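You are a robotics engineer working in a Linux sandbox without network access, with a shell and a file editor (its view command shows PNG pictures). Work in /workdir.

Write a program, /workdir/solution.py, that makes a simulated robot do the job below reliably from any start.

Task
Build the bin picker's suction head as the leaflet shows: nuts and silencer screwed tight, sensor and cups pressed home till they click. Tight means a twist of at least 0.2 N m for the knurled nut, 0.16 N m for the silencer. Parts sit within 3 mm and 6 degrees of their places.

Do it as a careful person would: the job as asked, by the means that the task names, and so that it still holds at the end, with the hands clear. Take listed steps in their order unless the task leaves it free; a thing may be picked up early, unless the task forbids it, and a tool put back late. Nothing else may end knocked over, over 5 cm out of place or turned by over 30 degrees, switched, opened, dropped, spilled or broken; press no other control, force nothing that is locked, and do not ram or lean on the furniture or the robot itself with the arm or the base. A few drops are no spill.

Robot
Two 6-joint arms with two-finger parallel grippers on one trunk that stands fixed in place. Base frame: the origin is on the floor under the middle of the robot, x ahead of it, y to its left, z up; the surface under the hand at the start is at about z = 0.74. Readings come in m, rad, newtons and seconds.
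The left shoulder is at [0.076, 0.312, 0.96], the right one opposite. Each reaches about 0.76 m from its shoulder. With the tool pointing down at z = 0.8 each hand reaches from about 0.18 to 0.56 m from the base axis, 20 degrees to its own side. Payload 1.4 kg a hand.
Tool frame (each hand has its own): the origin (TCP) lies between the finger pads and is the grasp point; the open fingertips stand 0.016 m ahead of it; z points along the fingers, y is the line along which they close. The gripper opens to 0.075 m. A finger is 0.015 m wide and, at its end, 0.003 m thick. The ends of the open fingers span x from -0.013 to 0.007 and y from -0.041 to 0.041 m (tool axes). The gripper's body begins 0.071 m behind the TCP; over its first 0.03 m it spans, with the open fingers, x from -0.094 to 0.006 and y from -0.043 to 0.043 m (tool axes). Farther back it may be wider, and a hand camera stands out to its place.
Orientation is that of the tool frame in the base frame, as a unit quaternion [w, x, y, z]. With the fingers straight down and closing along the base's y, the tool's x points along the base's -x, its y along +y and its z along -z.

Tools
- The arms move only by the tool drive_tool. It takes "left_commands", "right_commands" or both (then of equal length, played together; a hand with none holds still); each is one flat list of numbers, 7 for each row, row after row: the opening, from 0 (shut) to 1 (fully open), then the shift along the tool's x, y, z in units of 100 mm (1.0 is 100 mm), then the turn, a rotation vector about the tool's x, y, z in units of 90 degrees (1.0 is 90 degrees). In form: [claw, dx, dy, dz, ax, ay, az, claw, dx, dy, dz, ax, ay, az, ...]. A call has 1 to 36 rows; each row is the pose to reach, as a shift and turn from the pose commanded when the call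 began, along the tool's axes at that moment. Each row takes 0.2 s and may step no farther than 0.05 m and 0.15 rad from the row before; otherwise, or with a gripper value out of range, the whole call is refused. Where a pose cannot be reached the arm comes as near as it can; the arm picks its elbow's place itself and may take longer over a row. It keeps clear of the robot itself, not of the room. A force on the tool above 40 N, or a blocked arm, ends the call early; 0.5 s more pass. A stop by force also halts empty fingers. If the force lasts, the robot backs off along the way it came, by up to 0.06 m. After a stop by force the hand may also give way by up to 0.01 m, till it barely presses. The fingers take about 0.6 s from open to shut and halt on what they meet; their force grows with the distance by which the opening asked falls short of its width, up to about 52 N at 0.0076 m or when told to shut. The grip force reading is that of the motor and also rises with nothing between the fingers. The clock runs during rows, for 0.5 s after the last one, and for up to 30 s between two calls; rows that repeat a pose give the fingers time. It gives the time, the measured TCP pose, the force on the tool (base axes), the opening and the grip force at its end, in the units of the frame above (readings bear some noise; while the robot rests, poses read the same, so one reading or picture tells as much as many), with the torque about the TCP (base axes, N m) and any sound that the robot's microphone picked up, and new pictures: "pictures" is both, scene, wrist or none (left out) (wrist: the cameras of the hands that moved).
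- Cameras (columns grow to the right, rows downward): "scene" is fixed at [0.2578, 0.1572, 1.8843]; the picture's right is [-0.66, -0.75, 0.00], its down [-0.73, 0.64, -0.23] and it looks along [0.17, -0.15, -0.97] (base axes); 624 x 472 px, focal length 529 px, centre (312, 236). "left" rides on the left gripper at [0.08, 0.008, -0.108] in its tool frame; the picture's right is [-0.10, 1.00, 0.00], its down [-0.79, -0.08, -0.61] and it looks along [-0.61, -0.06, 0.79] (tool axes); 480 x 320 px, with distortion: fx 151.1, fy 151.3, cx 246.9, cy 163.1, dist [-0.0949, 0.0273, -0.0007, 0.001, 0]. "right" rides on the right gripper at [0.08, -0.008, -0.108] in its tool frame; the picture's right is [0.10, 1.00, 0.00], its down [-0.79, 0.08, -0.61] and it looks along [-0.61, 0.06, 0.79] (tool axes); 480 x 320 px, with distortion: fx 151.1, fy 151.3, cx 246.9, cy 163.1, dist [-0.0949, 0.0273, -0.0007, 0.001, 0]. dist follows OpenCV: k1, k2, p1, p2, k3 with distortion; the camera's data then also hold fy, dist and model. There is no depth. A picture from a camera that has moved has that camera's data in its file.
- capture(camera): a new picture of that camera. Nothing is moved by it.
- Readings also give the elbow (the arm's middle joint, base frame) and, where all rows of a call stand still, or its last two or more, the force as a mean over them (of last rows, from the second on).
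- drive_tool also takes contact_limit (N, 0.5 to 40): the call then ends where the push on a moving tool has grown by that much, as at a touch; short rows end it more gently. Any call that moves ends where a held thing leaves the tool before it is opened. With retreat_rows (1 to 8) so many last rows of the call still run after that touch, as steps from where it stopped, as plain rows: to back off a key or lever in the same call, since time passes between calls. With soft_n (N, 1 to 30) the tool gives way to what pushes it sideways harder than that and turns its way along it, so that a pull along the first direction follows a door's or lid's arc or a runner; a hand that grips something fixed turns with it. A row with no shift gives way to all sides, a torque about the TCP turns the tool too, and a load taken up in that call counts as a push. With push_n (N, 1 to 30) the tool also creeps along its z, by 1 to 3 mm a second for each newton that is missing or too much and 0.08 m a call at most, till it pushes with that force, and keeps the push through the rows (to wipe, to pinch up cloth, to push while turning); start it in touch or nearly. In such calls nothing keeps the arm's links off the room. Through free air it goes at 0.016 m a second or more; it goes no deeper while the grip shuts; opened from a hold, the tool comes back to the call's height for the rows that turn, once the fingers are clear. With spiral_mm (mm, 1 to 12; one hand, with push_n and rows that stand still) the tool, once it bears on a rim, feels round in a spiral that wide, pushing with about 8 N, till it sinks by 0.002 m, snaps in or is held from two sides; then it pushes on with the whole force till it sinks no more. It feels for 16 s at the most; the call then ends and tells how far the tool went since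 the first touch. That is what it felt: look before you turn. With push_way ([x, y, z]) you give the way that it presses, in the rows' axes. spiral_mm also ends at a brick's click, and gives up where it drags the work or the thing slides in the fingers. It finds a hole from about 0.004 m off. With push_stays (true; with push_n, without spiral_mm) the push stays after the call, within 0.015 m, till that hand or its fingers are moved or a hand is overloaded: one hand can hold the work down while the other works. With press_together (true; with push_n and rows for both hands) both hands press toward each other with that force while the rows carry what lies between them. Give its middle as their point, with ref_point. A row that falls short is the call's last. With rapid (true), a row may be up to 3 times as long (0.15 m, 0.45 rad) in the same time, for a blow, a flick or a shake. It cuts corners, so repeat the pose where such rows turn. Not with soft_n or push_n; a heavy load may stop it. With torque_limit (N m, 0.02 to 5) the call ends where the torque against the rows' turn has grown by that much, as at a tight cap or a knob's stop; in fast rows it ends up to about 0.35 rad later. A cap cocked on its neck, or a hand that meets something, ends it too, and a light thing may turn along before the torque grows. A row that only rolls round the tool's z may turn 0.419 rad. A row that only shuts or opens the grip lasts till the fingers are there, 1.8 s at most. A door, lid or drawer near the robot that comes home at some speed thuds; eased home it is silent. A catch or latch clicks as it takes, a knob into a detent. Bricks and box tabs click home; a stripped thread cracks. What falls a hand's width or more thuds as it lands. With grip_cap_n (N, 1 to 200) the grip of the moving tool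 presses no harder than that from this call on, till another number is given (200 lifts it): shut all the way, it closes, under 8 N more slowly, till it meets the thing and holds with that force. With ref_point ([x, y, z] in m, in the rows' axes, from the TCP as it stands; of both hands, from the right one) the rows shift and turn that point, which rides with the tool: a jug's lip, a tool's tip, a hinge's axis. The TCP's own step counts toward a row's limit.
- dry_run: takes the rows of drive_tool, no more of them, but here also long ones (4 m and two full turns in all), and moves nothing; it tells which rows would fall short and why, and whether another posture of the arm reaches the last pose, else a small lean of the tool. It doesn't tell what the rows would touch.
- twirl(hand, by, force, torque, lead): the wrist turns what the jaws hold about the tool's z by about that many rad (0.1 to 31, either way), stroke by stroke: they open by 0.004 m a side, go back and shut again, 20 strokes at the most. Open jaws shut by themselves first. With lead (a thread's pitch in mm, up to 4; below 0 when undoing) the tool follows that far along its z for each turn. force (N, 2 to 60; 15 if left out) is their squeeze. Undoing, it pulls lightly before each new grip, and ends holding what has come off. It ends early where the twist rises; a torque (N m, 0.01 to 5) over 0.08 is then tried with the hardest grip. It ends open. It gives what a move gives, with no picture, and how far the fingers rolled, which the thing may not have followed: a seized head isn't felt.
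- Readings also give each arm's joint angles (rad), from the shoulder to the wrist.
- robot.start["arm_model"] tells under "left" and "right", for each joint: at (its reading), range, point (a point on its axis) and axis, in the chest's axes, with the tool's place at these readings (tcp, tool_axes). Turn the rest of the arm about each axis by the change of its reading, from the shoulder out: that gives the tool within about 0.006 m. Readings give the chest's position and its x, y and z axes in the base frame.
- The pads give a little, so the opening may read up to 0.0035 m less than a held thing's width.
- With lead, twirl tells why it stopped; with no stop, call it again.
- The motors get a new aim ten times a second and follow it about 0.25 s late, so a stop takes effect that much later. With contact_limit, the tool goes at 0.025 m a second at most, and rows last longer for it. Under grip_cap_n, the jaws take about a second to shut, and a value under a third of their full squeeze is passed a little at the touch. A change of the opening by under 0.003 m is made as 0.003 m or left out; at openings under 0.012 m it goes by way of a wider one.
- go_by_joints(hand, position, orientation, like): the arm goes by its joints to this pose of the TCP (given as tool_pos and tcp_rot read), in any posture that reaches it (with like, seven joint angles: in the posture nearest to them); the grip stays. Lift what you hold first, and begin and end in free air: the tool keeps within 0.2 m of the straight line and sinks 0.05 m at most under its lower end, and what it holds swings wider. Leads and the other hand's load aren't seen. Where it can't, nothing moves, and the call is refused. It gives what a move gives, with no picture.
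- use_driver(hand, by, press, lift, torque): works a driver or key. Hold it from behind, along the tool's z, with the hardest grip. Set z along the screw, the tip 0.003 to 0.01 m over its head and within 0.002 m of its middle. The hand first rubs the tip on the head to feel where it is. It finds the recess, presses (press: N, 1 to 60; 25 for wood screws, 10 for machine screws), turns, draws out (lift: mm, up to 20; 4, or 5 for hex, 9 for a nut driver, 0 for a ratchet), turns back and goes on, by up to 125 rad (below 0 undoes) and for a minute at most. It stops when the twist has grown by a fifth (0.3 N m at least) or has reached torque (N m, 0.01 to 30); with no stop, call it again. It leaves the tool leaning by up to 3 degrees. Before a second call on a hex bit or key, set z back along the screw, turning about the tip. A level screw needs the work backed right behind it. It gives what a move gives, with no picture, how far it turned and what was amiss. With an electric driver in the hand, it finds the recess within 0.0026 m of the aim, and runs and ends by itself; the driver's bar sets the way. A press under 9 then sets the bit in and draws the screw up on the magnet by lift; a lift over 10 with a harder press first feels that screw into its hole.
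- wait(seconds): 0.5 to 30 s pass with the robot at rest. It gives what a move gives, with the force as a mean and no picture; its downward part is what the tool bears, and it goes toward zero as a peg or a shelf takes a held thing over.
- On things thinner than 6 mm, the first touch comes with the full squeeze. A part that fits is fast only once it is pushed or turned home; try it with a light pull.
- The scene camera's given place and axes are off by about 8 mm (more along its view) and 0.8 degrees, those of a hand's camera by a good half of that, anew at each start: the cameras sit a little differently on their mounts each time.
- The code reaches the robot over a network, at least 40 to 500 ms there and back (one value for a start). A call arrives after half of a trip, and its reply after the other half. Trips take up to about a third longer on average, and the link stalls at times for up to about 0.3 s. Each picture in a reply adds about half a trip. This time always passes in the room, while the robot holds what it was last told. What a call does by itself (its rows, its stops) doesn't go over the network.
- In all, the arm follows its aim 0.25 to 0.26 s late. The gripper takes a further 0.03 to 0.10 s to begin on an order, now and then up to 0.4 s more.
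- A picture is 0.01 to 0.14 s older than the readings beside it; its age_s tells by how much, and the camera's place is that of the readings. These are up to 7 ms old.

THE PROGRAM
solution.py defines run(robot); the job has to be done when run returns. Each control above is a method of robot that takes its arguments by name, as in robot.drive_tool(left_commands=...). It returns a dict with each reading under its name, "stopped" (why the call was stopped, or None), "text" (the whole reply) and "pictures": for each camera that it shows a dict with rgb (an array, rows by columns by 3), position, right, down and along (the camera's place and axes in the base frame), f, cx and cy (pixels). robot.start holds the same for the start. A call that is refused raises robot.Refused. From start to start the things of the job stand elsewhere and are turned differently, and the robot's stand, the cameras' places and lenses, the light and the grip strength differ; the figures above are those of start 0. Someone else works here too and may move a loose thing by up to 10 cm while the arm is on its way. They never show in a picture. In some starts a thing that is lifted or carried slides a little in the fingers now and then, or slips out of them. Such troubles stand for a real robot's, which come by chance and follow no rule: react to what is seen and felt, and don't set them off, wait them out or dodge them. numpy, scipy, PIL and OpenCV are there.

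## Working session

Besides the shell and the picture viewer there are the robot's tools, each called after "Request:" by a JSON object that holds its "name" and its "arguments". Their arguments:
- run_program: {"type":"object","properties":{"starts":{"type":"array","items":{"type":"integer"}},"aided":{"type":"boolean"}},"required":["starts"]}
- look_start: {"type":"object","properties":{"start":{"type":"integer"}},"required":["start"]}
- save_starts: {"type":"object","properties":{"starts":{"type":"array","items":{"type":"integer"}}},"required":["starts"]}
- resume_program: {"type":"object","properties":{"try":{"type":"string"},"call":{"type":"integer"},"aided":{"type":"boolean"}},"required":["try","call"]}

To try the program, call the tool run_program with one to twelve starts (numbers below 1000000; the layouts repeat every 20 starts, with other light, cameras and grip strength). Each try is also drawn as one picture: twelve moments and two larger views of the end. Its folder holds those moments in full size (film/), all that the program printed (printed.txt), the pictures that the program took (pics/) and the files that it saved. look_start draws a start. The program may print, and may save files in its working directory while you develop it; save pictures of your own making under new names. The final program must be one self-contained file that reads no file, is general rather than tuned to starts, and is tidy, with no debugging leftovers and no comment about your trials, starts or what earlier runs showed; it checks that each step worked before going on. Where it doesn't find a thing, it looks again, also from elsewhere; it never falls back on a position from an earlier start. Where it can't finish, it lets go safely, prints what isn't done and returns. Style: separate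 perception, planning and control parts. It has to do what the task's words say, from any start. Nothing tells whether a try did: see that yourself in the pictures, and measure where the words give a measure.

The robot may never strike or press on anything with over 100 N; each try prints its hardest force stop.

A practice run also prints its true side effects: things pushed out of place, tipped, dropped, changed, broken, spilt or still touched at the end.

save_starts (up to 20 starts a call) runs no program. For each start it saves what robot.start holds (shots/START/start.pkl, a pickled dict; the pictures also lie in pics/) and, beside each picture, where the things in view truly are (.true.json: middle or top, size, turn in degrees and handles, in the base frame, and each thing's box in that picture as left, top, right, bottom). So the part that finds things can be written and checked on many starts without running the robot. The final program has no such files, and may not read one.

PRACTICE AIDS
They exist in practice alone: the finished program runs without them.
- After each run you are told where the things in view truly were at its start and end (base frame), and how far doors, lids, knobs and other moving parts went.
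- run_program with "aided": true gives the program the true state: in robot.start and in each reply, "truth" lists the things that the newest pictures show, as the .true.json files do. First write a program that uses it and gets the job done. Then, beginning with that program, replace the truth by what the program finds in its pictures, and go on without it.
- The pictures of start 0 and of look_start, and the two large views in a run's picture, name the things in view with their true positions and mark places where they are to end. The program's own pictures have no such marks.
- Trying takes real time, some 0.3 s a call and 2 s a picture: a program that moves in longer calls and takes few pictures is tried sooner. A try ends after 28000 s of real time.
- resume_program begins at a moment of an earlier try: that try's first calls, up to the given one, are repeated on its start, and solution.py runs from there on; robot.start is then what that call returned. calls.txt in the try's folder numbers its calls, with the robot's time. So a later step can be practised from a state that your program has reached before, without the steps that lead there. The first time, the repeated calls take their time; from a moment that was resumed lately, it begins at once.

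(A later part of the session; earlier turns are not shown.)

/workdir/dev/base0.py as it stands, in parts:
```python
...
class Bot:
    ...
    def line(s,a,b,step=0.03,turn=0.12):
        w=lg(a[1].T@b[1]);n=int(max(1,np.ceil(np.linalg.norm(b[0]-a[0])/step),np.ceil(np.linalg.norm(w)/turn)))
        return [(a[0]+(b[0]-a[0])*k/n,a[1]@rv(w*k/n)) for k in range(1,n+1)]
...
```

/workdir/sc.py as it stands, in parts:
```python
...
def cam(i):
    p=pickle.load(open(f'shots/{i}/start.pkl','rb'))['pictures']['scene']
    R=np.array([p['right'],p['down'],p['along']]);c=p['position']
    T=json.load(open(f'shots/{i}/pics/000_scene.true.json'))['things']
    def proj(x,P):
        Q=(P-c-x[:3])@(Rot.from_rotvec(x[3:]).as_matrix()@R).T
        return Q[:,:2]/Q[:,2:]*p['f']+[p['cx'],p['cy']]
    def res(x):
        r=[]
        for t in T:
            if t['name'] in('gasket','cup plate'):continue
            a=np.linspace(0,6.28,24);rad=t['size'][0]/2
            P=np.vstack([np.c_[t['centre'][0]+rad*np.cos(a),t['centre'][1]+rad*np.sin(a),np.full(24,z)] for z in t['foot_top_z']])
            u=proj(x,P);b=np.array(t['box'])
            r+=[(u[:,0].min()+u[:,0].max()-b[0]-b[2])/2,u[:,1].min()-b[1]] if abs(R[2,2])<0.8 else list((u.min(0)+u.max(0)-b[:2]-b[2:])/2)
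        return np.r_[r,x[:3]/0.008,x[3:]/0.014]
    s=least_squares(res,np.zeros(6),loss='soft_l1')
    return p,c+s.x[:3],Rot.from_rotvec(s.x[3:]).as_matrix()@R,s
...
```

View /workdir/v/c.png

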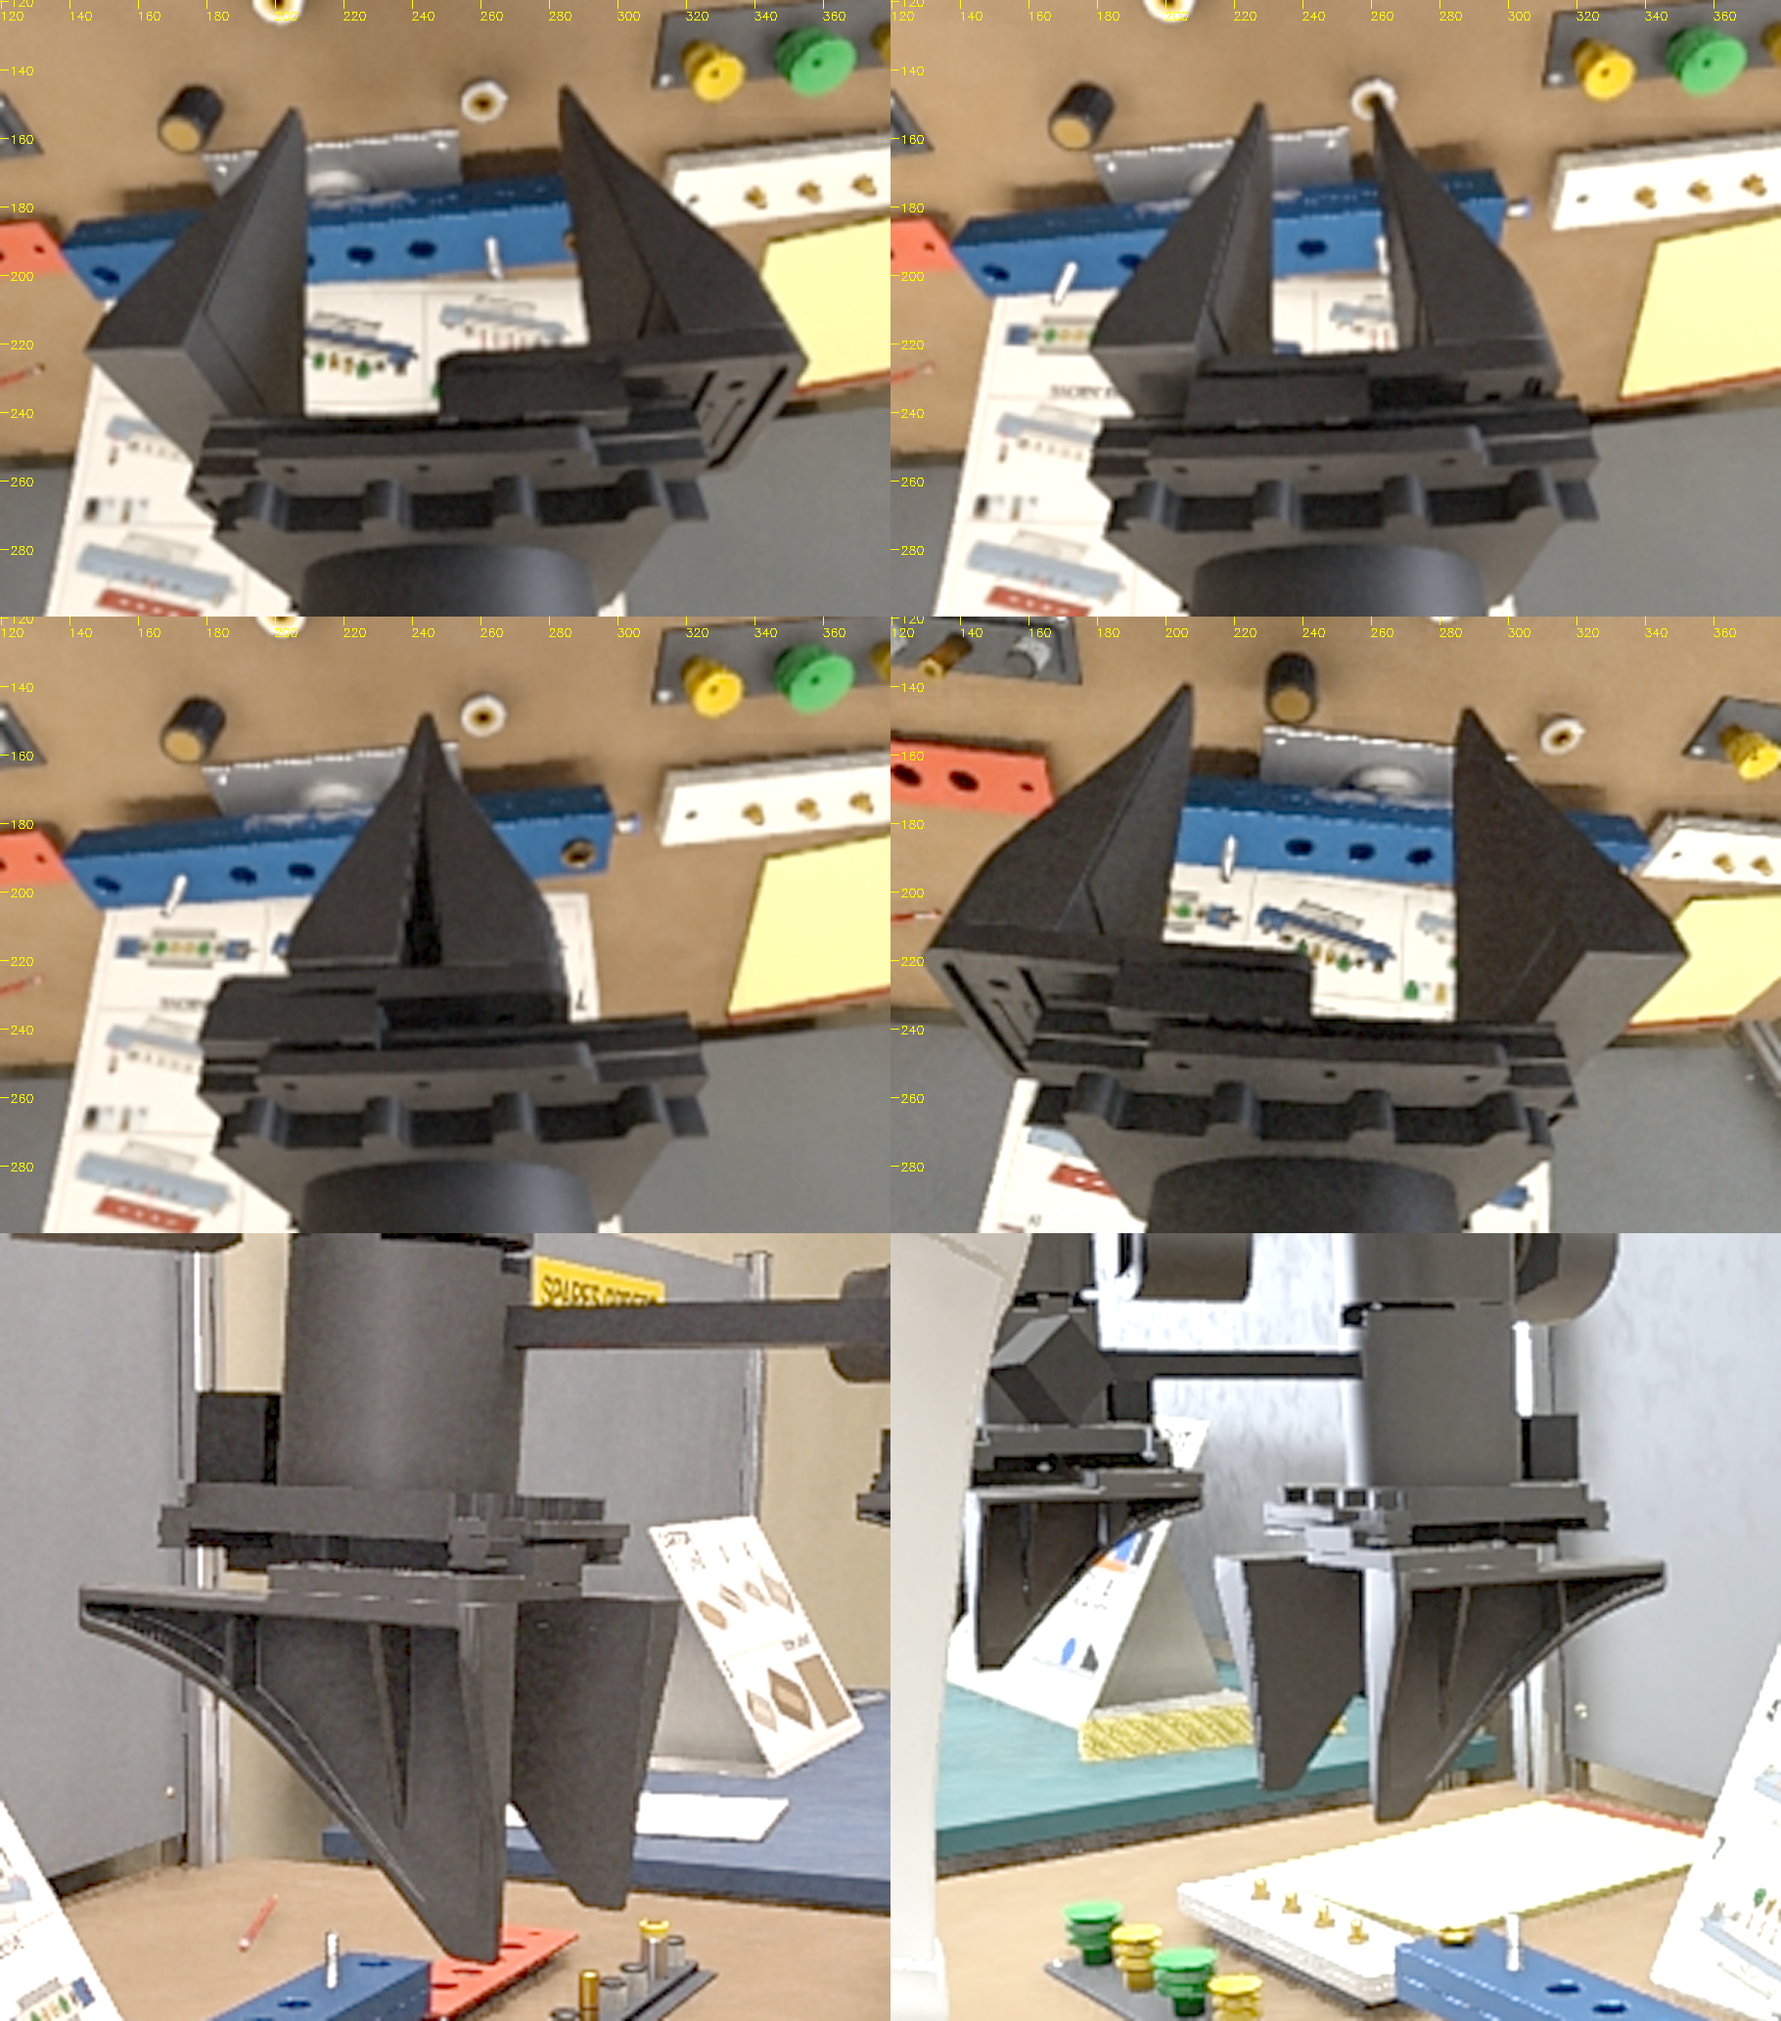

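```bash
cd /workdir; cat > dev/geo.py <<'E'
import numpy as np, cv2, pickle
from scipy.spatial import ConvexHull
from scipy.optimize import least_squares
from scipy.spatial.transform import Rotation as Rot
np.set_printoptions(precision=4,suppress=True,linewidth=220)
def rv(v): return cv2.Rodrigues(np.asarray(v,float))[0]
def lg(R): return Rot.from_matrix(R).as_rotvec()
def quat(q): return Rot.from_quat([q[1],q[2],q[3],q[0]]).as_matrix()
TINT=dict(blue=(-1,0,1),red=(1,-1.4,0),white=(0,0,1),green=(-1,1,0),yellow=(0,1,-1),dark=(-1,0,0),brass=(1,0,-1),hole=(-.3,-.5,-.7),bright=(.3,.4,.4),grey=(-1,0,1))
def project(cam,Q):
    z=np.maximum(Q[:,2],1e-4);x=Q[:,0]/z;y=Q[:,1]/z;r=x*x+y*y
    ok=(Q[:,2]>0.015)&(r<4.5);r=np.minimum(r,9)
    k1,k2,p1,p2,k3=cam.get('dist',np.zeros(5))
    g=1+r*(k1+r*(k2+r*k3))
    u=(x*g+2*p1*x*y+p2*(r+2*x*x))*cam['f']+cam['cx'];v=(y*g+p1*(r+2*y*y)+2*p2*x*y)*cam.get('fy',cam['f'])+cam['cy']
    h,w=cam['rgb'].shape[:2]
    return np.c_[u,v],ok&(u>3)&(u<w-4)&(v>3)&(v<h-4)
def hull(P):
    return np.unique(np.round(ConvexHull(P).equations,7),axis=0)
class Block:
    def __init__(s,lo,hi,tint=None,crease=None,skip=''):
        s.lo,s.hi=np.array(lo,float),np.array(hi,float);s.tint=tint;s.crease=crease;s.skip=skip
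        s.planes=np.r_[np.c_[np.eye(3),-s.hi],np.c_[-np.eye(3),s.lo]]
    def edges(s,eye,n=None):
        out=[]
        if not s.tint and not s.crease: return out
        I=np.eye(3)
        for a in range(3):
            b,c=(a+1)%3,(a+2)%3
            m=int(max(2,round((s.hi[a]-s.lo[a])/0.02+0.3)*4))
            m=[8,40,3][a]
            for sb in(-1,1):
                for sc in(-1,1):
                    p=s.lo.copy();p[b]=s.hi[b] if sb>0 else s.lo[b];p[c]=s.hi[c] if sc>0 else s.lo[c]
                    fb,fc=(eye[b]-p[b])*sb>0,(eye[c]-p[c])*sc>0
                    P=p+np.outer((np.arange(m)+.5)/m*(s.hi[a]-s.lo[a]),I[a])
                    top=a!=2 and p[2]==s.hi[2]
                    sil=fb!=fc and s.tint is not None and (top or 'low' not in s.skip)
                    out.append((P,np.tile(I[a],(m,1)),np.tile(sb*I[b]+sc*I[c],(m,1)),s.tint or 'dark',np.full(m,sil)))
                    if s.crease and top:
                        out.append((P,np.tile(I[a],(m,1)),np.tile((sb*I[b]+sc*I[c])*[1,1,-1],(m,1)),s.crease,np.full(m,fb and fc)))
        return out
class Round:
    def __init__(s,x,y,z0,z1,r0,r1=None,tint=None,foot=False,cap=True,n=20):
        s.c=np.array([x,y,0.]);s.z0,s.z1,s.r0,s.r1=z0,z1,r0,r0 if r1 is None else r1;s.tint=tint;s.foot=foot;s.cap=cap;s.n=n
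        a=np.arange(16)*np.pi/8;U=np.c_[np.cos(a),np.sin(a)];k=(s.r0-s.r1)/(z1-z0)
        Pl=np.c_[U,np.full(16,k),-(U@[x,y])-s.r0*0.99-k*z0]/np.hypot(1,k)
        s.planes=np.r_[Pl,[[0,0,1,-z1],[0,0,-1,z0]]]
    def edges(s,eye):
        if not s.tint: return []
        a=(np.arange(s.n)+.5)*2*np.pi/s.n;U=np.c_[np.cos(a),np.sin(a),0*a];T=np.c_[-U[:,1],U[:,0],0*a];Z=np.array([0,0,1.])
        k=(s.r0-s.r1)/(s.z1-s.z0);e=eye-s.c;out=[]
        for z,r,up,use in((s.z1,s.r1,1,s.cap),(s.z0,s.r0,-1,s.foot)):
            if not use: continue
            P=U*r+Z*z;side=((e-P)*(U+k*Z)).sum(1)>0
            out.append((P+s.c,T,U+up*Z+k*Z*0,s.tint,side!=((e[2]-z)*up>0)))
        d=np.hypot(e[0],e[1]);q=(s.r0-k*(e[2]-s.z0))/d;m=5
        for sg in(-1,1):
            b=np.arctan2(e[1],e[0])+sg*np.arccos(np.clip(q,-1,1));u=np.array([np.cos(b),np.sin(b),0]);t=(np.arange(m)+.5)/m
            A=u*s.r0+Z*s.z0;B=u*s.r1+Z*s.z1
            out.append((s.c+A+np.outer(t,B-A),np.tile((B-A)/np.linalg.norm(B-A),(m,1)),np.tile(u,(m,1)),s.tint,np.full(m,abs(q)<1)))
        return out
class Ring:
    planes=None
    def __init__(s,x,y,z,r,tint,inward=False,n=20,side=False):
        s.c=np.array([x,y,z]);s.r=r;s.tint=tint;s.sg=-1 if inward else 1;s.n=n;s.side=side
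    def edges(s,eye):
        a=(np.arange(s.n)+.5)*2*np.pi/s.n;U=np.c_[np.cos(a),np.sin(a),0*a];P=s.c+U*s.r
        if s.side: return [(P,np.c_[-U[:,1],U[:,0],0*a],np.tile([0,0,s.side],(s.n,1)),s.tint,((eye-P)*U).sum(1)>0.25*np.linalg.norm((eye-P)[:,:2],axis=1))]
        return [(P,np.c_[-U[:,1],U[:,0],0*a],U*s.sg,s.tint,np.full(s.n,eye[2]>s.c[2]))]
class Line:
    planes=None
    def __init__(s,a,b,out,tint,n): s.a,s.b,s.o,s.tint,s.n=np.array(a,float),np.array(b,float),out,tint,n
    def edges(s,eye):
        t=(np.arange(s.n)+.5)/s.n;d=s.b-s.a
        return [(s.a+np.outer(t,d),np.tile(d/np.linalg.norm(d),(s.n,1)),np.tile(s.o,(s.n,1)),s.tint,np.ones(s.n,bool))]
class Hull:
    def __init__(s,P): s.planes=hull(np.array(P,float))
    def edges(s,eye): return []
def samples(parts,R,t,eye):
    e=R.T@(eye-t);E=[x for p in parts for x in p.edges(e)]
    if not E: return np.zeros((0,3)),np.zeros((0,3)),np.zeros((0,3)),np.zeros((0,3)),np.zeros(0,bool)
    return np.vstack([x[0] for x in E])@R.T+t,np.vstack([x[1] for x in E])@R.T,np.vstack([x[2] for x in E])@R.T,np.vstack([np.tile(TINT[x[3]],(len(x[0]),1)) for x in E]),np.concatenate([x[4] for x in E])
def hidden(bodies,eye,P):
    h=np.zeros(len(P),bool)
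    for parts,R,t in bodies:
        e=R.T@(eye-t);D=(P-eye)@R;L=np.linalg.norm(D,axis=1)
        for p in parts:
            if p.planes is None: continue
            a=p.planes[:,:3]@e+p.planes[:,3]+0.0003;b=D@p.planes[:,:3].T
            with np.errstate(all='ignore'): q=-a/b
            t0=np.where(b<0,q,0).max(1);t1=np.where(b>0,q,9).min(1)
            h|=(t0<t1)&(t0<1-0.001/L)&(t1>0)
    return h
def find_edges(img,uv,nrm,tint,rng,thr=7):
    st=0.25 if rng<=3 else 0.5
    s=np.arange(-rng-1,rng+1.01,st);tan=nrm[:,::-1]*[1,-1]
    prof=0
    for o in(-.6,0,.6):
        X=(uv[:,None]+s[None,:,None]*nrm[:,None]+o*tan[:,None]).astype(np.float32)
        prof=prof+(cv2.remap(img,X[...,0],X[...,1],cv2.INTER_CUBIC,borderMode=cv2.BORDER_REPLICATE)*tint[:,None]).sum(2)/3
    k=int(round(0.75/st));g=(prof[:,:-2*k]-prof[:,2*k:])/(2*k*st);s=s[k:-k]
    pk=(g[:,1:-1]>=g[:,:-2])&(g[:,1:-1]>g[:,2:])
    sc=np.where(pk,g[:,1:-1],0)*np.exp(-0.5*(s[1:-1]/rng)**2)
    j=sc.argmax(1)+1;i=np.arange(len(j));a,b,c=g[i,j-1],g[i,j],g[i,j+1]
    off=s[j]+st*np.clip(0.5*(a-c)/np.minimum(a-2*b+c,-1e-6),-1,1)
    return off,b*(sc.max(1)>0)
def measure(cam,Rc,c,bodies,rng,use=None):
    img=cam['rgb'].astype(np.float32);out=[]
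    for bi,(parts,R,t) in enumerate(bodies):
        if use is not None and bi not in use: continue
        P,T,N,W,ok=samples(parts,R,t,c)
        if not len(P): continue
        uv,o=project(cam,(P-c)@Rc);idx=np.flatnonzero(ok&o)
        if not len(idx): continue
        idx=idx[~hidden(bodies,c,P[idx])]
        if not len(idx): continue
        P,T,N,W,uv=P[idx],T[idx],N[idx],W[idx],uv[idx]
        tt=project(cam,(P+1e-4*T-c)@Rc)[0]-uv;nn=project(cam,(P+1e-4*N-c)@Rc)[0]-uv
        n=tt[:,::-1]*[1,-1];n/=np.linalg.norm(n,axis=1)[:,None]+1e-12;n*=np.sign((n*nn).sum(1)+1e-15)[:,None]
        off,g=find_edges(img,uv,n,W,rng)
        out.append(dict(b=bi,idx=idx,P=P,uv=uv,n=n,off=off,g=g,q=uv+n*off[:,None]))
    return out
def draw(cam,M,s=4,box=None,flip=True):
    im=cv2.resize(cam['rgb'],None,fx=s,fy=s,interpolation=cv2.INTER_CUBIC)
    im=np.clip(270*(im/255.)**0.75,0,255).astype(np.uint8)
    for m in M:
        for u,q,g in zip(m['uv'],m['q'],m['g']):
            a=tuple(int(round(x)) for x in((u+.5)*s-.5));b=tuple(int(round(x)) for x in((q+.5)*s-.5))
            if g>7: cv2.line(im,a,b,(255,0,255),1);cv2.circle(im,a,1,(0,255,0),-1)
            else: cv2.circle(im,a,1,(0,255,255),-1)
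    if flip: im=im[::-1,::-1]
    if box: im=im[box[1]*s:box[3]*s,box[0]*s:box[2]*s]
    return np.ascontiguousarray(im[:,:,::-1])
def campose(cam):
    return Rot.from_matrix(np.array([cam['right'],cam['down'],cam['along']]).T).as_matrix(),np.array(cam['position'],float)
E
cat > dev/model0.py <<'E'
from geo import *
G0=dict(mx=.566,my=.05,mw=.028,ml=.182,mz0=.034,mz1=.064,pr=.0103,p1=.02,p2=.06,sy=.16,sr=.0103,sty=.103,str=.004,stz=.036,poy=.16,por=.011,poz=.006,pob=.0075,
 bw=.05,bl=.085,bz=.005,gh=.011,gs=.0055,gy=.103,plz=.030,pls=.005,nr=.0045,nh=.008,nz=.003,
 rx=.476,ry=-.285,rw=.022,rl=.13,rz=.004,r2w=.014,r2l=.121,r2z=.014,fcap=.003,scap=.006,sred=.0055,
 cx=.476,cy=.385,cw=.024,cl=.118,cz=.005,lr=.018,smr=.0135,cupz=.040,lz=.034,lr0=.012,smr0=.009,
 gx=.581,gyy=-.305,px=.581,pyy=.405,nutr=.014,nutz0=.004,nuti=.008,silr=.016,silt=.012,fr=.009,nozr=.0065,senr=.009,gw=.028,gl=.12,pw=.028,pl=.12)
def finger(sg,w,m=0.0):
    prof=[(.016,-.005,.003),(-.024,-.033,.016),(-.046,-.055,.021),(-.066,-.092,.023)]
    out=[]
    for a,b in zip(prof,prof[1:]):
        out.append(Hull([(x,sg*(w/2+y),z+(m if z>0 else 0)) for z,xb,th in(a,b) for x in(xb-m,.007+m) for y in(-m,th+m)]))
    return out
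def gripper(w,m=0.002):
    return finger(1,w,m)+finger(-1,w,m)+[Block((-.096,-.047,-.2),(.008,.047,-.06))]
def world(G,truth):
    g=type('g',(),G);I=np.eye(3);B={}
    at=lambda x,y:(I,np.array([x,y,.74]))
    B['man']=([Block((-g.mw,-g.ml,g.mz0),(g.mw,g.ml,g.mz1),'blue')]+[Ring(0,y,g.mz1,g.pr,'hole') for y in(-g.p2,-g.p1,g.p1,g.p2)]+[Ring(0,-g.sy,g.mz1,g.sr,'hole')]+
        [Round(0,y,g.mz1,g.mz1+g.stz,g.str,tint='brass',foot=True,n=8) for y in(-g.sty,g.sty)]+[Round(0,g.poy,g.mz1,g.mz1+g.poz,g.por,tint='brass',foot=True),Ring(0,g.poy,g.mz1+g.poz,g.pob,'dark'),
        Block((-g.bw,-g.bl,0),(g.bw,g.bl,g.bz),'grey',skip='low'),Round(0,0,0,g.mz0,.03),Block((-.008,g.ml,.04),(.008,g.ml+.024,.056))],*at(g.mx,g.my))
    B['gasket']=([Block((-g.gw,-g.gl,.014),(g.gw,g.gl,.018),'red')]+[Ring(0,y,.018,g.gh,'red',True) for y in(-g.p2,-g.p1,g.p1,g.p2)]+[Ring(0,y,.018,g.gs,'red',True,n=12) for y in(-g.gy,g.gy)],*at(g.gx,g.gyy))
    B['plate']=([Block((-g.pw,-g.pl,.014),(g.pw,g.pl,g.plz),'white')]+[Ring(0,y,g.plz,g.pls,'hole',n=12) for y in(-g.gy,g.gy)]+[p for y in(-g.p2,-g.p1,g.p1,g.p2) for p in(Round(0,y,g.plz,.044,g.nr,tint='brass',n=8),Round(0,y,g.plz,g.plz+g.nz,g.nh,tint='brass',foot=True,n=12))],*at(g.px,g.pyy))
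    B['rack']=([Block((-g.rw,-g.rl,0),(g.rw,g.rl,g.rz),'dark'),Block((-g.r2w,-g.r2l,g.rz),(g.r2w,g.r2l,g.r2z),'dark',skip='low')],*at(g.rx,g.ry))
    B['tray']=([Block((-g.cw,-g.cl,0),(g.cw,g.cl,g.cz),'dark')],*at(g.cx,g.cy))
    for i,t in enumerate(truth):
        n=t['name'];x,y,_=t['centre']
        if n=='filter cartridge': P=[Round(0,0,g.r2z,.03-g.fcap,g.fr,tint='white',cap=False,foot=True),Ring(0,0,.03-g.fcap,g.fr,'white',side=1),Round(0,0,.03-g.fcap,.03,g.fr,tint='dark')]
        elif n=='ejector nozzle': P=[Round(0,0,g.r2z,.044,g.nozr,tint='brass',n=12)]
        elif n=='proximity sensor': P=[Round(0,0,g.r2z,.048-g.scap,.009),Round(0,0,.048-g.scap,.048,g.senr,tint='yellow'),Ring(0,0,.048-g.scap,g.senr,'yellow',side=-1),Ring(0,0,.048,g.sred,'yellow',True,n=12)]
        elif n=='large suction cup': P=[Round(0,0,g.lz,g.cupz,g.lr0,g.lr,tint='green'),Round(0,0,.018,g.lz,.016),Round(0,0,.006,.018,.009)]
        elif n=='small suction cup': P=[Round(0,0,g.lz,g.cupz,g.smr0,g.smr,tint='yellow'),Round(0,0,.018,g.lz,.012),Round(0,0,.006,.018,.009)]
        elif n=='knurled nut': P=[Round(0,0,g.nutz0,.016,g.nutr,tint='grey',foot=True),Ring(0,0,.016,g.nuti,'brass',n=12)]
        elif n=='silencer': P=[Round(0,0,0,.036,g.silr,tint='dark',foot=True),Ring(0,0,.036,g.silt,'brass')]
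        else: continue
        B[f'{n}{i}']=(P,*at(x,y))
    return B
def move(Rc,c,x):
    return Rc@rv(x[3:6]),c+Rc@x[:3]
def fitcam(cam,Rc,c,bodies,rngs,occ=None,sig=(.01,.08)):
    R0,c0=Rc,c
    for rng in rngs:
        bs=bodies+([(occ[0],Rc@occ[1],c+Rc@occ[2])] if occ else [])
        M=measure(cam,Rc,c,bs,rng)
        P,q,n,g=[np.concatenate([m[k] for m in M]) for k in('P','q','n','g')]
        w=np.clip((g-6)/20,0,1)
        def res(x):
            R,t=move(Rc,c,x)
            return np.r_[((project(cam,(P-t)@R)[0]-q)*n).sum(1)*w,(t-c0)/sig[0]*rng,lg(R0.T@R)/sig[1]*rng]
        s=least_squares(res,np.zeros(6),loss='cauchy',f_scale=max(.3,rng/5),x_scale=[.001]*3+[.005]*3)
        Rc,c=move(Rc,c,s.x)
    return Rc,c,M,np.median(np.abs(s.fun[:-6][w>0.5]/w[w>0.5]))
def shots(path):
    L=pickle.load(open(path,'rb'));out=[]
    for i,e in enumerate(L):
        r=e[2]
        for h,cam in r.get('pictures',{}).items():
            if h!='scene' and h+'_tool_pos' in r:
                out.append(dict(i=i,h=h,cam=cam,p=np.array(r[h+'_tool_pos']),R=quat(r[h+'_tcp_rot']),w=r[h+'_width'],q=np.array(r[h+'_joint angles']),r=r,cmd=e[3]))
    return L,out
E
cat > dev/fit0.py <<'E'
from model0 import *
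import json
L,S=shots('../runs/003_start10/log.pkl')
truth=json.load(open('../shots/10/pics/000_scene.true.json'))['things']
B=list(world(G0,truth).values())
for s in S:
    Rc,c=campose(s['cam'])
    occ=(gripper(s['w'],0.005),Rc.T@s['R'],Rc.T@(s['p']-c))
    R,t,M,e=fitcam(s['cam'],Rc,c,B,[16,12,8,5,3,2,2],occ)
    s['fit']=(R,t);s['occ']=occ
    print(s['i'],s['h'],s['p'],np.round((t-c)*1e3,1),np.round(np.degrees(lg(R@Rc.T)),2),round(e,2))
    cv2.imwrite(f"../v/o{s['i']}{s['h'][0]}.png",draw(s['cam'],M))
pickle.dump(S,open('S0.pkl','wb'))
E
cd dev; time python3 fit0.py; cd ..; python3 -c "
import cv2,numpy as np
cv2.imwrite('v/c.png',np.vstack([cv2.imread(f'v/{f}.png')[500:1200] for f in('o5r','o12r','o25l')]))"
```

```text
0 right [ 0.2752 -0.4428  1.0232] [-1.2 -6.9 -1. ] [ 0.23 -4.04  3.11] 0.36
0 left [0.2852 0.1728 0.9974] [1.6 5.8 6.8] [ 0.81  0.76 -0.16] 0.32
2 right [ 0.4208 -0.3002  0.9227] [-2.4 -7.6  1.7] [ 0.27 -3.32  3.57] 0.4
3 right [ 0.4749 -0.3492  0.8311] [-3.4 -8.7 -0.9] [ 1.4  -3.36  2.95] 0.45
4 right [ 0.4766 -0.3066  0.8175] [-1.3 -9.9  1. ] [ 0.41 -3.09  3.59] 0.4
5 right [ 0.477  -0.2231  0.8193] [ 1.3 -7.6  4. ] [-0.38 -3.37  3.49] 0.4
6 right [ 0.4771 -0.1807  0.8016] [ -4.1 -10.5 -38.6] [  0.8  -13.52   4.92] 0.56
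7 right [ 0.5604 -0.2484  0.8623] [-4.3 -8.7 -0.4] [ 0.3  -3.7   3.73] 0.44
8 right [ 0.5802 -0.3048  0.813 ] [ -6.5 -15.1  -0.8] [ 0.82 -4.68  4.93] 0.36
9 right [ 0.5195 -0.2005  0.8982] [ 0.3 -6.8  0.3] [ 0.8  -3.1   3.51] 0.44
10 right [ 0.5656 -0.1111  0.8627] [-1.1 -6.5  0. ] [ 0.6  -3.14  3.75] 0.54
11 right [ 0.5649 -0.0504  0.8721] [ 1.7 -6.4  1.2] [ 0.29 -2.86  3.72] 0.4
12 right [ 0.5668 -0.0108  0.8544] [ 3.1 -6.4  1.1] [ 0.08 -3.09  3.72] 0.38
13 right [0.5658 0.0688 0.8626] [ 0.5 -6.5  1.5] [-0.46 -3.76  3.51] 0.45
14 right [0.5662 0.1087 0.8517] [ 2.3 -5.5  0. ] [-0.52 -3.79  3.61] 0.54
15 right [0.4794 0.0004 0.9178] [-1.5 -2.4 -2.2] [ 1.18 -1.91  3.73] 0.43
16 right [ 0.4323 -0.0286  0.8227] [ 0.4 -3.9 -3. ] [ 1.84 -1.69  3.41] 0.38
17 right [ 0.3998 -0.0299  0.9213] [11.1 29.3 14.6] [-2.51  2.73  0.1 ] 0.56
19 left [0.4209 0.4019 0.9214] [-2.1  3.3  2.3] [-0.41  1.26 -0.02] 0.36
20 left [0.4765 0.4165 0.8302] [0.1 2.7 0.1] [-0.66  0.62 -0.35] 0.42
21 left [0.4754 0.3558 0.8087] [-3.   2.   0.7] [-0.16  1.13  0.1 ] 0.28
22 left [0.4761 0.2939 0.8086] [-1.6  3.7  0.1] [0.02 1.32 0.29] 0.37
23 left [0.5599 0.359  0.8619] [-4.3 -0.5  0.5] [-0.1   0.92  0.  ] 0.31
24 left [0.58   0.4046 0.8222] [-3.6 -1.3  0.1] [-0.1   1.16 -0.01] 0.22
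25 left [0.5201 0.301  0.8979] [-3.1  4.3  1.2] [0.06 0.91 0.17] 0.32
26 left [0.5661 0.2102 0.8534] [-4.6  3.9  1. ] [ 0.33  0.38 -0.06] 0.4
27 left [0.5658 0.1546 0.8666] [-5.2  4.2 -0. ] [0.66 0.36 0.09] 0.41
28 left [0.5663 0.0714 0.8492] [-3.3  5.1 -1.5] [0.77 0.65 0.25] 0.47
29 left [ 0.5664 -0.009   0.8518] [-2.5  6.6 -0.7] [1.14 0.73 0.23] 0.31
30 left [0.4797 0.0997 0.9171] [-3.7  4.5  1.3] [ 0.91  0.51 -0.12] 0.41
31 left [0.4318 0.13   0.8023] [-0.6  4.3  3.3] [ 0.85  0.73 -0.19] 0.35
32 left [0.3993 0.1302 0.9182] [-1.5  3.   3.8] [ 0.91  0.51 -0.35] 0.38
33 left [0.3993 0.1299 0.9183] [-1.  3.  4.] [ 0.9   0.58 -0.33] 0.39
34 left [0.3997 0.1298 0.9187] [-0.9  3.8  4. ] [ 0.88  0.55 -0.36] 0.39
35 left [0.3991 0.1296 0.9209] [-1.1  3.5  4. ] [ 0.9   0.57 -0.36] 0.38
36 left [0.3994 0.1294 0.9206] [-1.1  2.7  4.5] [ 0.88  0.6  -0.28] 0.4
real	0m20.602s
user	0m19.131s
sys	0m1.405s
```

View /workdir/v/c.png

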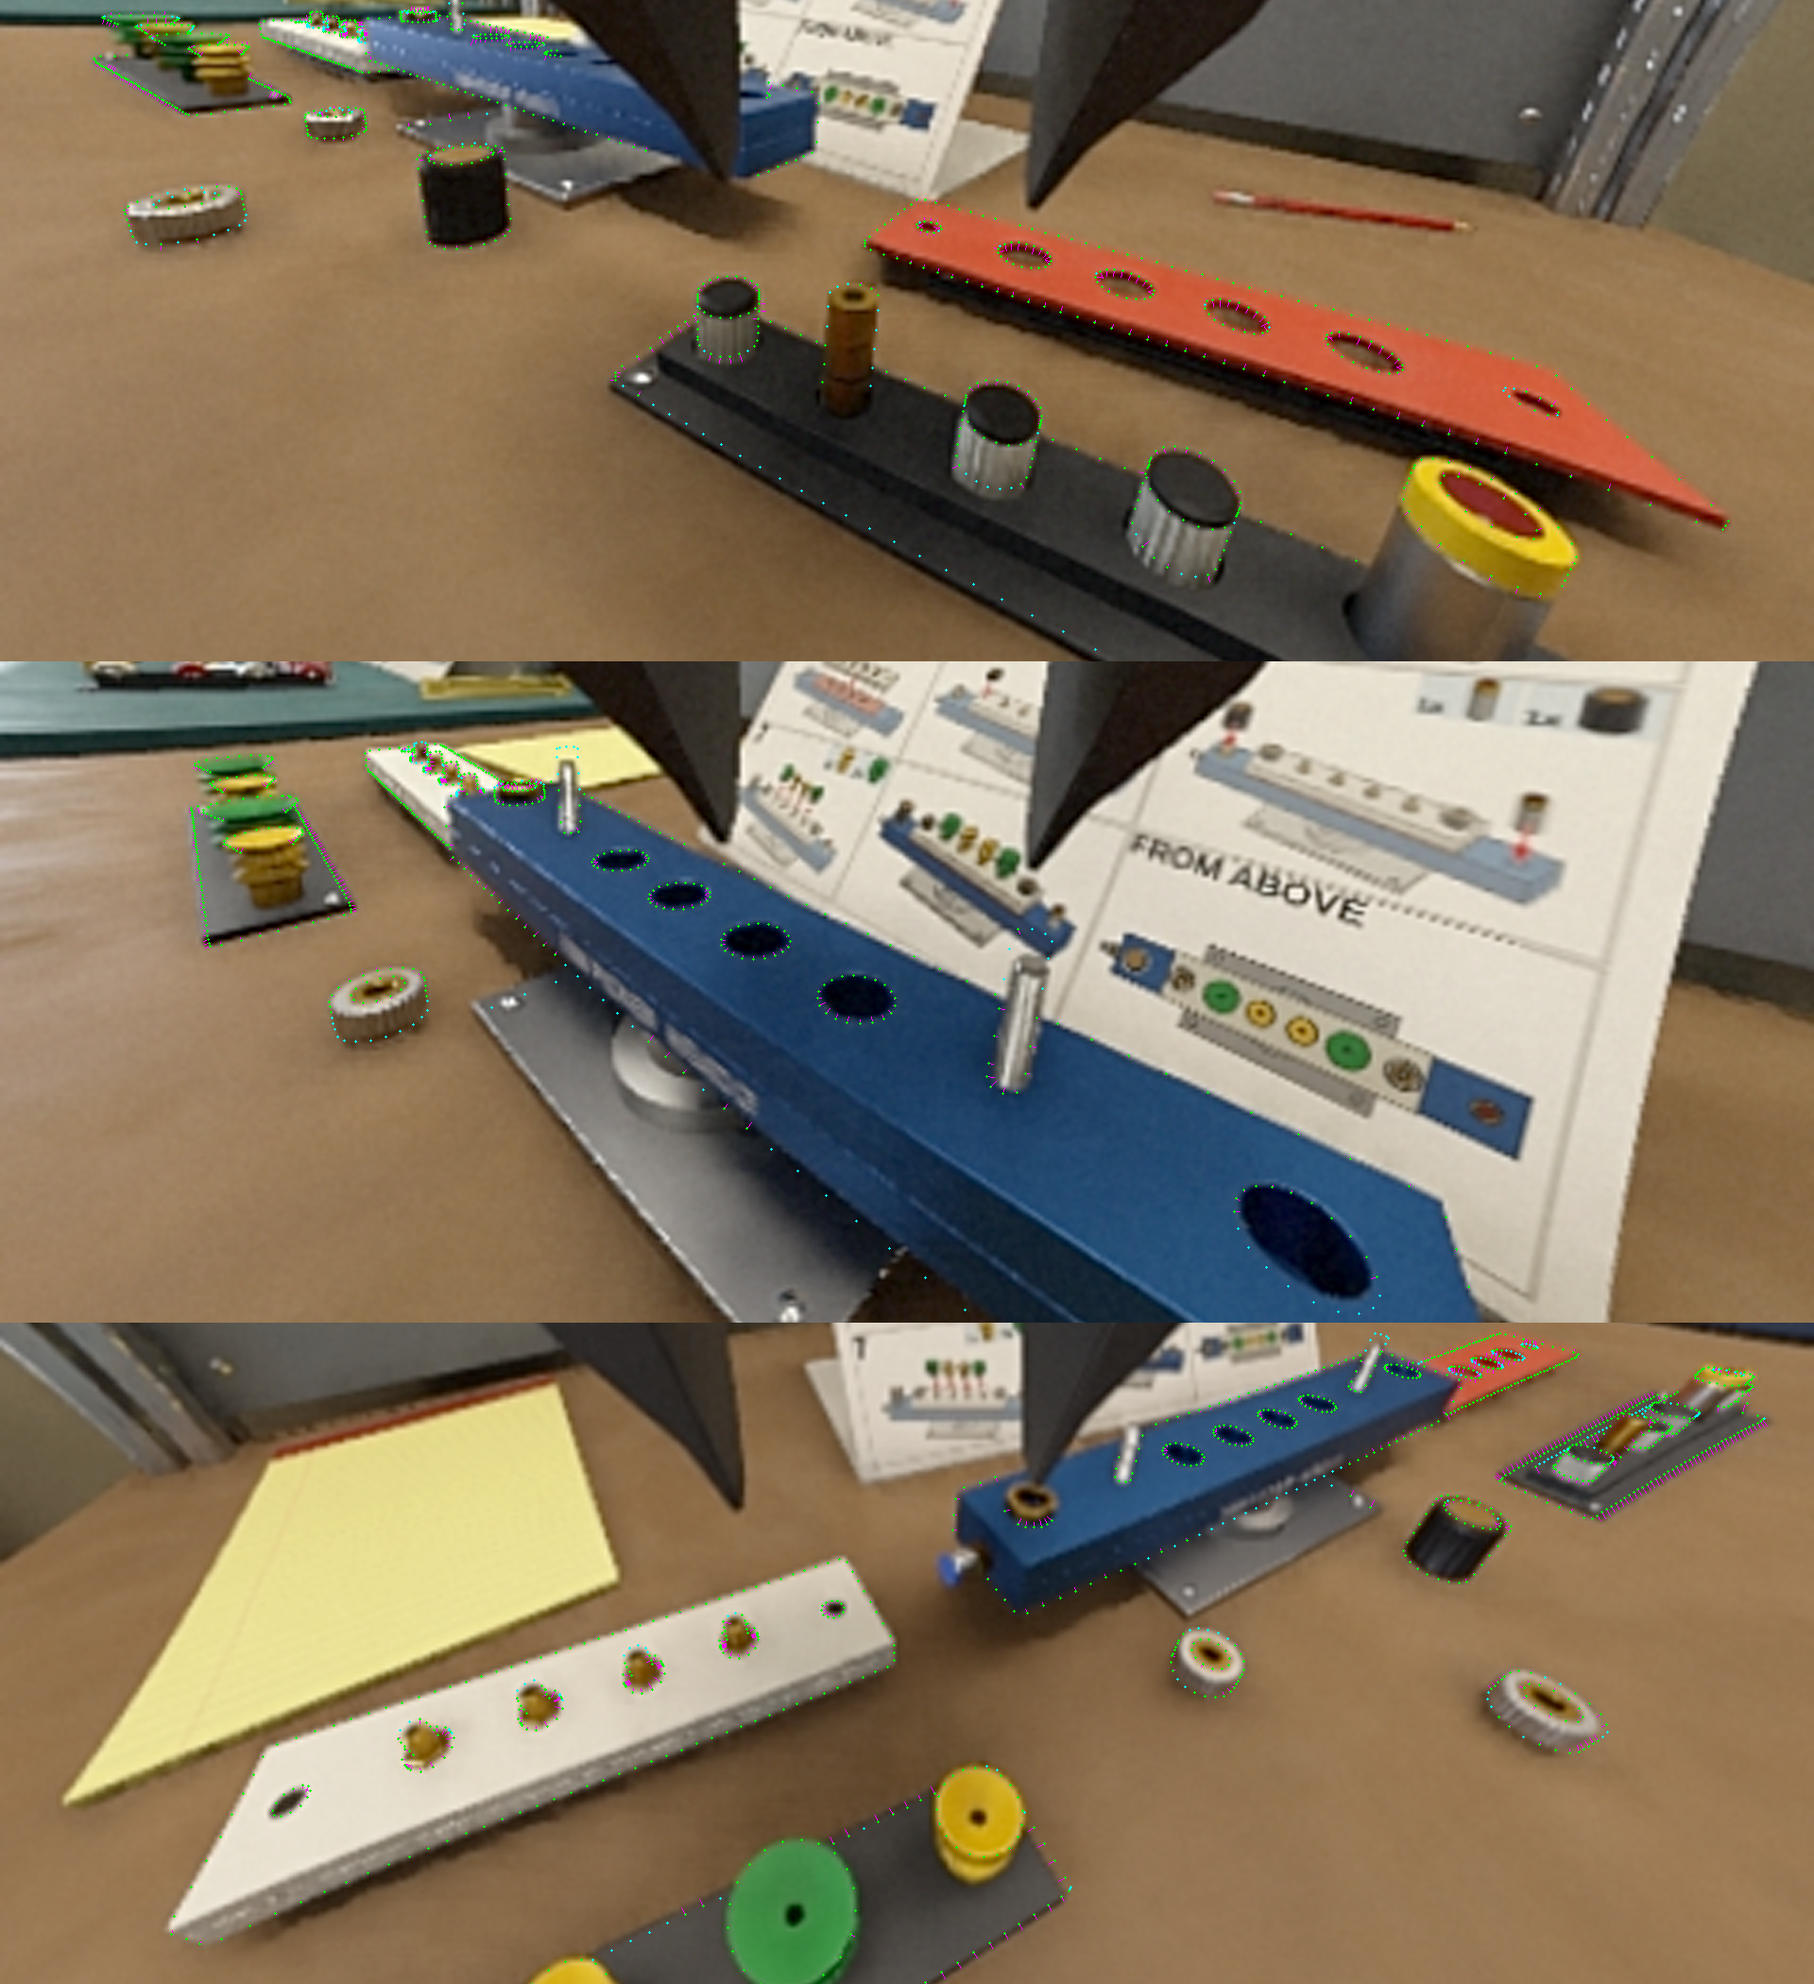

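```bash
cd /workdir/dev; cat > ba.py <<'E'
from model0 import *
import json,sys
def ba(S,G,free,mk,rngs,pri=0.003):
    G=dict(G);G1=dict(G)
    for rng in rngs:
        B=mk(G);Bs=[]
        for k in free:
            g=dict(G);g[k]+=1e-4;Bs.append(mk(g))
        ch=[[bi for bi in range(len(B)) if any(len(a)!=len(b) or np.abs(a-b).max()>1e-9 for a,b in[(samples(*B[bi],np.array([.3,.1,1.]))[0],samples(*Bk[bi],np.array([.3,.1,1.]))[0])] if len(a))] for Bk in Bs]
        D=[]
        for s in S:
            Rc,c=s['fit'];cam=s['cam'];occ=s['occ']
            bs=B+[(occ[0],Rc@occ[1],c+Rc@occ[2])]
            M=measure(cam,Rc,c,bs,rng);s['M']=M
            P,q,n,g=[np.concatenate([m[k] for m in M]) for k in('P','q','n','g')]
            f=lambda P,R,t:((project(cam,(P-t)@R)[0]-q)*n).sum(1)
            r=f(P,Rc,c)
            Jc=np.array([(f(P,*move(Rc,c,1e-5*e))-r)/1e-5 for e in np.eye(6)]).T
            Jg=[]
            for Bk,cb in zip(Bs,ch):
                Pk=np.concatenate([samples(*Bk[m['b']],c)[0][m['idx']] if m['b'] in cb else m['P'] for m in M])
                Jg.append((f(Pk,Rc,c)-r)/1e-4)
            dist=np.linalg.norm(P-c,axis=1)*529/cam['f']*.286
            D.append((r,Jc,np.array(Jg).T,np.clip((g-6)/20,0,1)*np.clip(.2/dist,0,1)))
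        xg=np.zeros(len(free));xc=[np.zeros(6) for s in S]
        for it in range(12):
            H=np.eye(len(free))*(0.3/pri)**2;b=-H@np.array([G[k]-G1[k] for k in free]);T=[]
            for (r,Jc,Jg,w0),x in zip(D,xc):
                e=r+Jc@x+Jg@xg;w=w0/(1+(e/max(.3,rng/4))**2)
                A=(Jc.T*w)@Jc+np.diag([1e2]*3+[1]*3);Bm=(Jc.T*w)@Jg;a=-(Jc.T*w)@r
                H+=(Jg.T*w)@Jg-Bm.T@np.linalg.solve(A,Bm);b+=-(Jg.T*w)@r-Bm.T@np.linalg.solve(A,a);T.append((A,Bm,a))
            xg=np.linalg.solve(H,b);xc=[np.linalg.solve(A,a-Bm@xg) for A,Bm,a in T]
        for k,x in zip(free,xg):G[k]+=x
        for s,x,d in zip(S,xc,D):
            s['fit']=move(*s['fit'],x);s['e']=np.median(np.abs(d[0]+d[1]@x+d[2]@xg)[d[3]>.3])
        print(rng,np.mean([s['e'] for s in S]),flush=True)
    sd=0.3*np.sqrt(np.diag(np.linalg.inv(H)))
    print(' '.join(f'{k}={G[k]*1e3:.2f}({v*1e3:.2f})' for k,v in zip(free,sd)))
    return G
if __name__=='__main__':
    S=pickle.load(open('S0.pkl','rb'))
    truth=json.load(open('../shots/10/pics/000_scene.true.json'))['things']
    G=dict(G0);G.update(rw=.025,mz1=.065,mz0=.036,stz=.031,cw=.022)
    mk=lambda G:list(world(G,truth).values())
    for s in S:
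        if s['h']=='right' and s['i'] in(6,17,8):
            Rc,c=campose(s['cam']);s['fit']=fitcam(s['cam'],rv(np.radians([.3,-3,3.5]))@Rc,c+[0,-.007,0],mk(G),[8,5,3,2],s['occ'])[:2]
    S=[s for s in S if 0<s['i']<33]
    free=[k for k in G if k not in('gx','gyy','px','pyy','cupz','lz','lr0','smr0','bz','rz')]
    G=ba(S,G,free,mk,[5,4,3,2,2,1.5])
    pickle.dump((G,S),open('S1.pkl','wb'))
    for s in S:
        Rc,c=campose(s['cam']);R,t=s['fit']
        print(s['i'],s['h'],s['p'],np.round((t-c)*1e3,1),np.round(np.degrees(lg(R@Rc.T)),2),round(s['e'],2))
        cv2.imwrite(f"../v/o{s['i']}{s['h'][0]}.png",draw(s['cam'],s['M']))
E
export OMP_NUM_THREADS=1; time python3 ba.py
```

```text
5 0.24966139243773094
4 0.23224639924196647
3 0.2386287720507179
2 0.21768773657898471
2 0.21576541173625416
1.5 0.20328448474272606
mx=565.67(0.03) my=49.60(0.04) mw=26.54(0.04) ml=181.66(0.05) mz0=34.48(0.07) mz1=64.03(0.04) pr=9.30(0.02) p1=19.99(0.03) p2=59.97(0.03) sy=159.87(0.06) sr=9.12(0.03) sty=103.99(0.06) str=3.77(0.04) stz=34.71(0.22) poy=160.20(0.05) por=10.64(0.03) poz=7.51(0.05) pob=6.70(0.04) bw=50.00(3.00) bl=92.73(0.28) gh=8.73(0.03) gs=3.14(0.07) gy=103.97(0.06) plz=30.23(0.07) pls=4.36(0.05) nr=4.00(0.04) nh=5.95(0.05) nz=2.99(0.19) rx=476.12(0.02) ry=-285.21(0.06) rw=25.68(0.02) rl=127.64(0.07) r2w=23.48(0.04) r2l=123.67(0.13) r2z=10.54(0.08) fcap=3.49(0.05) scap=7.25(0.10) sred=5.54(0.06) cx=476.34(0.03) cy=385.10(0.08) cw=25.89(0.03) cl=115.06(0.08) cz=5.13(0.08) lr=18.04(0.03) smr=13.62(0.02) nutr=13.54(0.05) nutz0=4.09(0.27) nuti=8.77(0.03) silr=15.47(0.03) silt=10.78(0.03) fr=8.78(0.02) nozr=6.16(0.05) senr=8.97(0.03) gw=27.65(0.03) gl=119.85(0.05) pw=27.87(0.04) pl=120.14(0.06)
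2 right [ 0.4208 -0.3002  0.9227] [-2.6 -7.4  0.9] [ 0.28 -3.43  3.56] 0.24
3 right [ 0.4749 -0.3492  0.8311] [-3.  -8.8 -3.2] [ 1.54 -3.7   3.16] 0.24
4 right [ 0.4766 -0.3066  0.8175] [-1.4 -9.7  1.2] [ 0.36 -3.08  3.51] 0.21
5 right [ 0.477  -0.2231  0.8193] [ 1.  -7.7  3.2] [-0.33 -3.63  3.52] 0.27
6 right [ 0.4771 -0.1807  0.8016] [ 2.1 -7.   3.6] [-0.12 -3.67  3.43] 0.27
7 right [ 0.5604 -0.2484  0.8623] [-2.1 -8.2  1.4] [ 0.18 -2.96  3.8 ] 0.19
8 right [ 0.5802 -0.3048  0.813 ] [-2.3 -9.4  1.6] [-0.15 -3.25  3.72] 0.23
9 right [ 0.5195 -0.2005  0.8982] [ 0.8 -7.2 -0.1] [ 0.87 -3.12  3.58] 0.17
10 right [ 0.5656 -0.1111  0.8627] [ 0.5 -6.6  0.1] [ 0.65 -2.78  3.73] 0.19
11 right [ 0.5649 -0.0504  0.8721] [ 1.7 -7.2 -0.1] [ 0.49 -2.81  3.71] 0.15
12 right [ 0.5668 -0.0108  0.8544] [ 2.4 -7.   0.7] [ 0.21 -3.02  3.64] 0.17
13 right [0.5658 0.0688 0.8626] [ 3.3 -6.5  0.6] [-0.2  -3.23  3.71] 0.17
14 right [0.5662 0.1087 0.8517] [ 3.7 -6.4  0.2] [-0.35 -3.22  3.66] 0.19
15 right [0.4794 0.0004 0.9178] [-0.6 -3.3 -2.4] [ 1.27 -1.82  3.81] 0.18
16 right [ 0.4323 -0.0286  0.8227] [ 0.4 -4.3 -2.9] [ 1.88 -1.64  3.55] 0.2
17 right [ 0.3998 -0.0299  0.9213] [12.7 -8.9  8.6] [ 1.39 -1.2   5.22] 0.62
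19 left [0.4209 0.4019 0.9214] [-3.4  2.4  2.9] [-0.3   1.2   0.13] 0.16
20 left [0.4765 0.4165 0.8302] [-1.1  2.2  3.1] [-0.34  0.88 -0.13] 0.2
21 left [0.4754 0.3558 0.8087] [-4.2  1.6  0.4] [-0.11  0.93  0.18] 0.17
22 left [0.4761 0.2939 0.8086] [-3.4  3.3 -1.2] [0.06 0.82 0.37] 0.21
23 left [0.5599 0.359  0.8619] [-4.4 -0.5  0.9] [-0.09  0.95 -0.13] 0.16
24 left [0.58   0.4046 0.8222] [-3.8 -1.2  0.1] [-0.16  1.05 -0.05] 0.16
25 left [0.5201 0.301  0.8979] [-3.3  4.1  1.2] [0.09 0.84 0.16] 0.14
26 left [0.5661 0.2102 0.8534] [-3.3  3.   2.4] [0.5  0.88 0.02] 0.17
27 left [0.5658 0.1546 0.8666] [-3.8  3.8  0.8] [0.72 0.8  0.09] 0.17
28 left [0.5663 0.0714 0.8492] [-2.9  5.1 -1.4] [0.86 0.6  0.22] 0.18
29 left [ 0.5664 -0.009   0.8518] [-2.5  6.4 -2.4] [1.04 0.44 0.17] 0.17
30 left [0.4797 0.0997 0.9171] [-3.9  4.   1.1] [ 0.97  0.46 -0.09] 0.18
31 left [0.4318 0.13   0.8023] [-2.   3.3  2.6] [ 0.95  0.44 -0.08] 0.17
32 left [0.3993 0.1302 0.9182] [-2.3  2.9  3. ] [ 0.94  0.34 -0.34] 0.18
real	0m29.433s
user	0m28.478s
sys	0m0.727s
```

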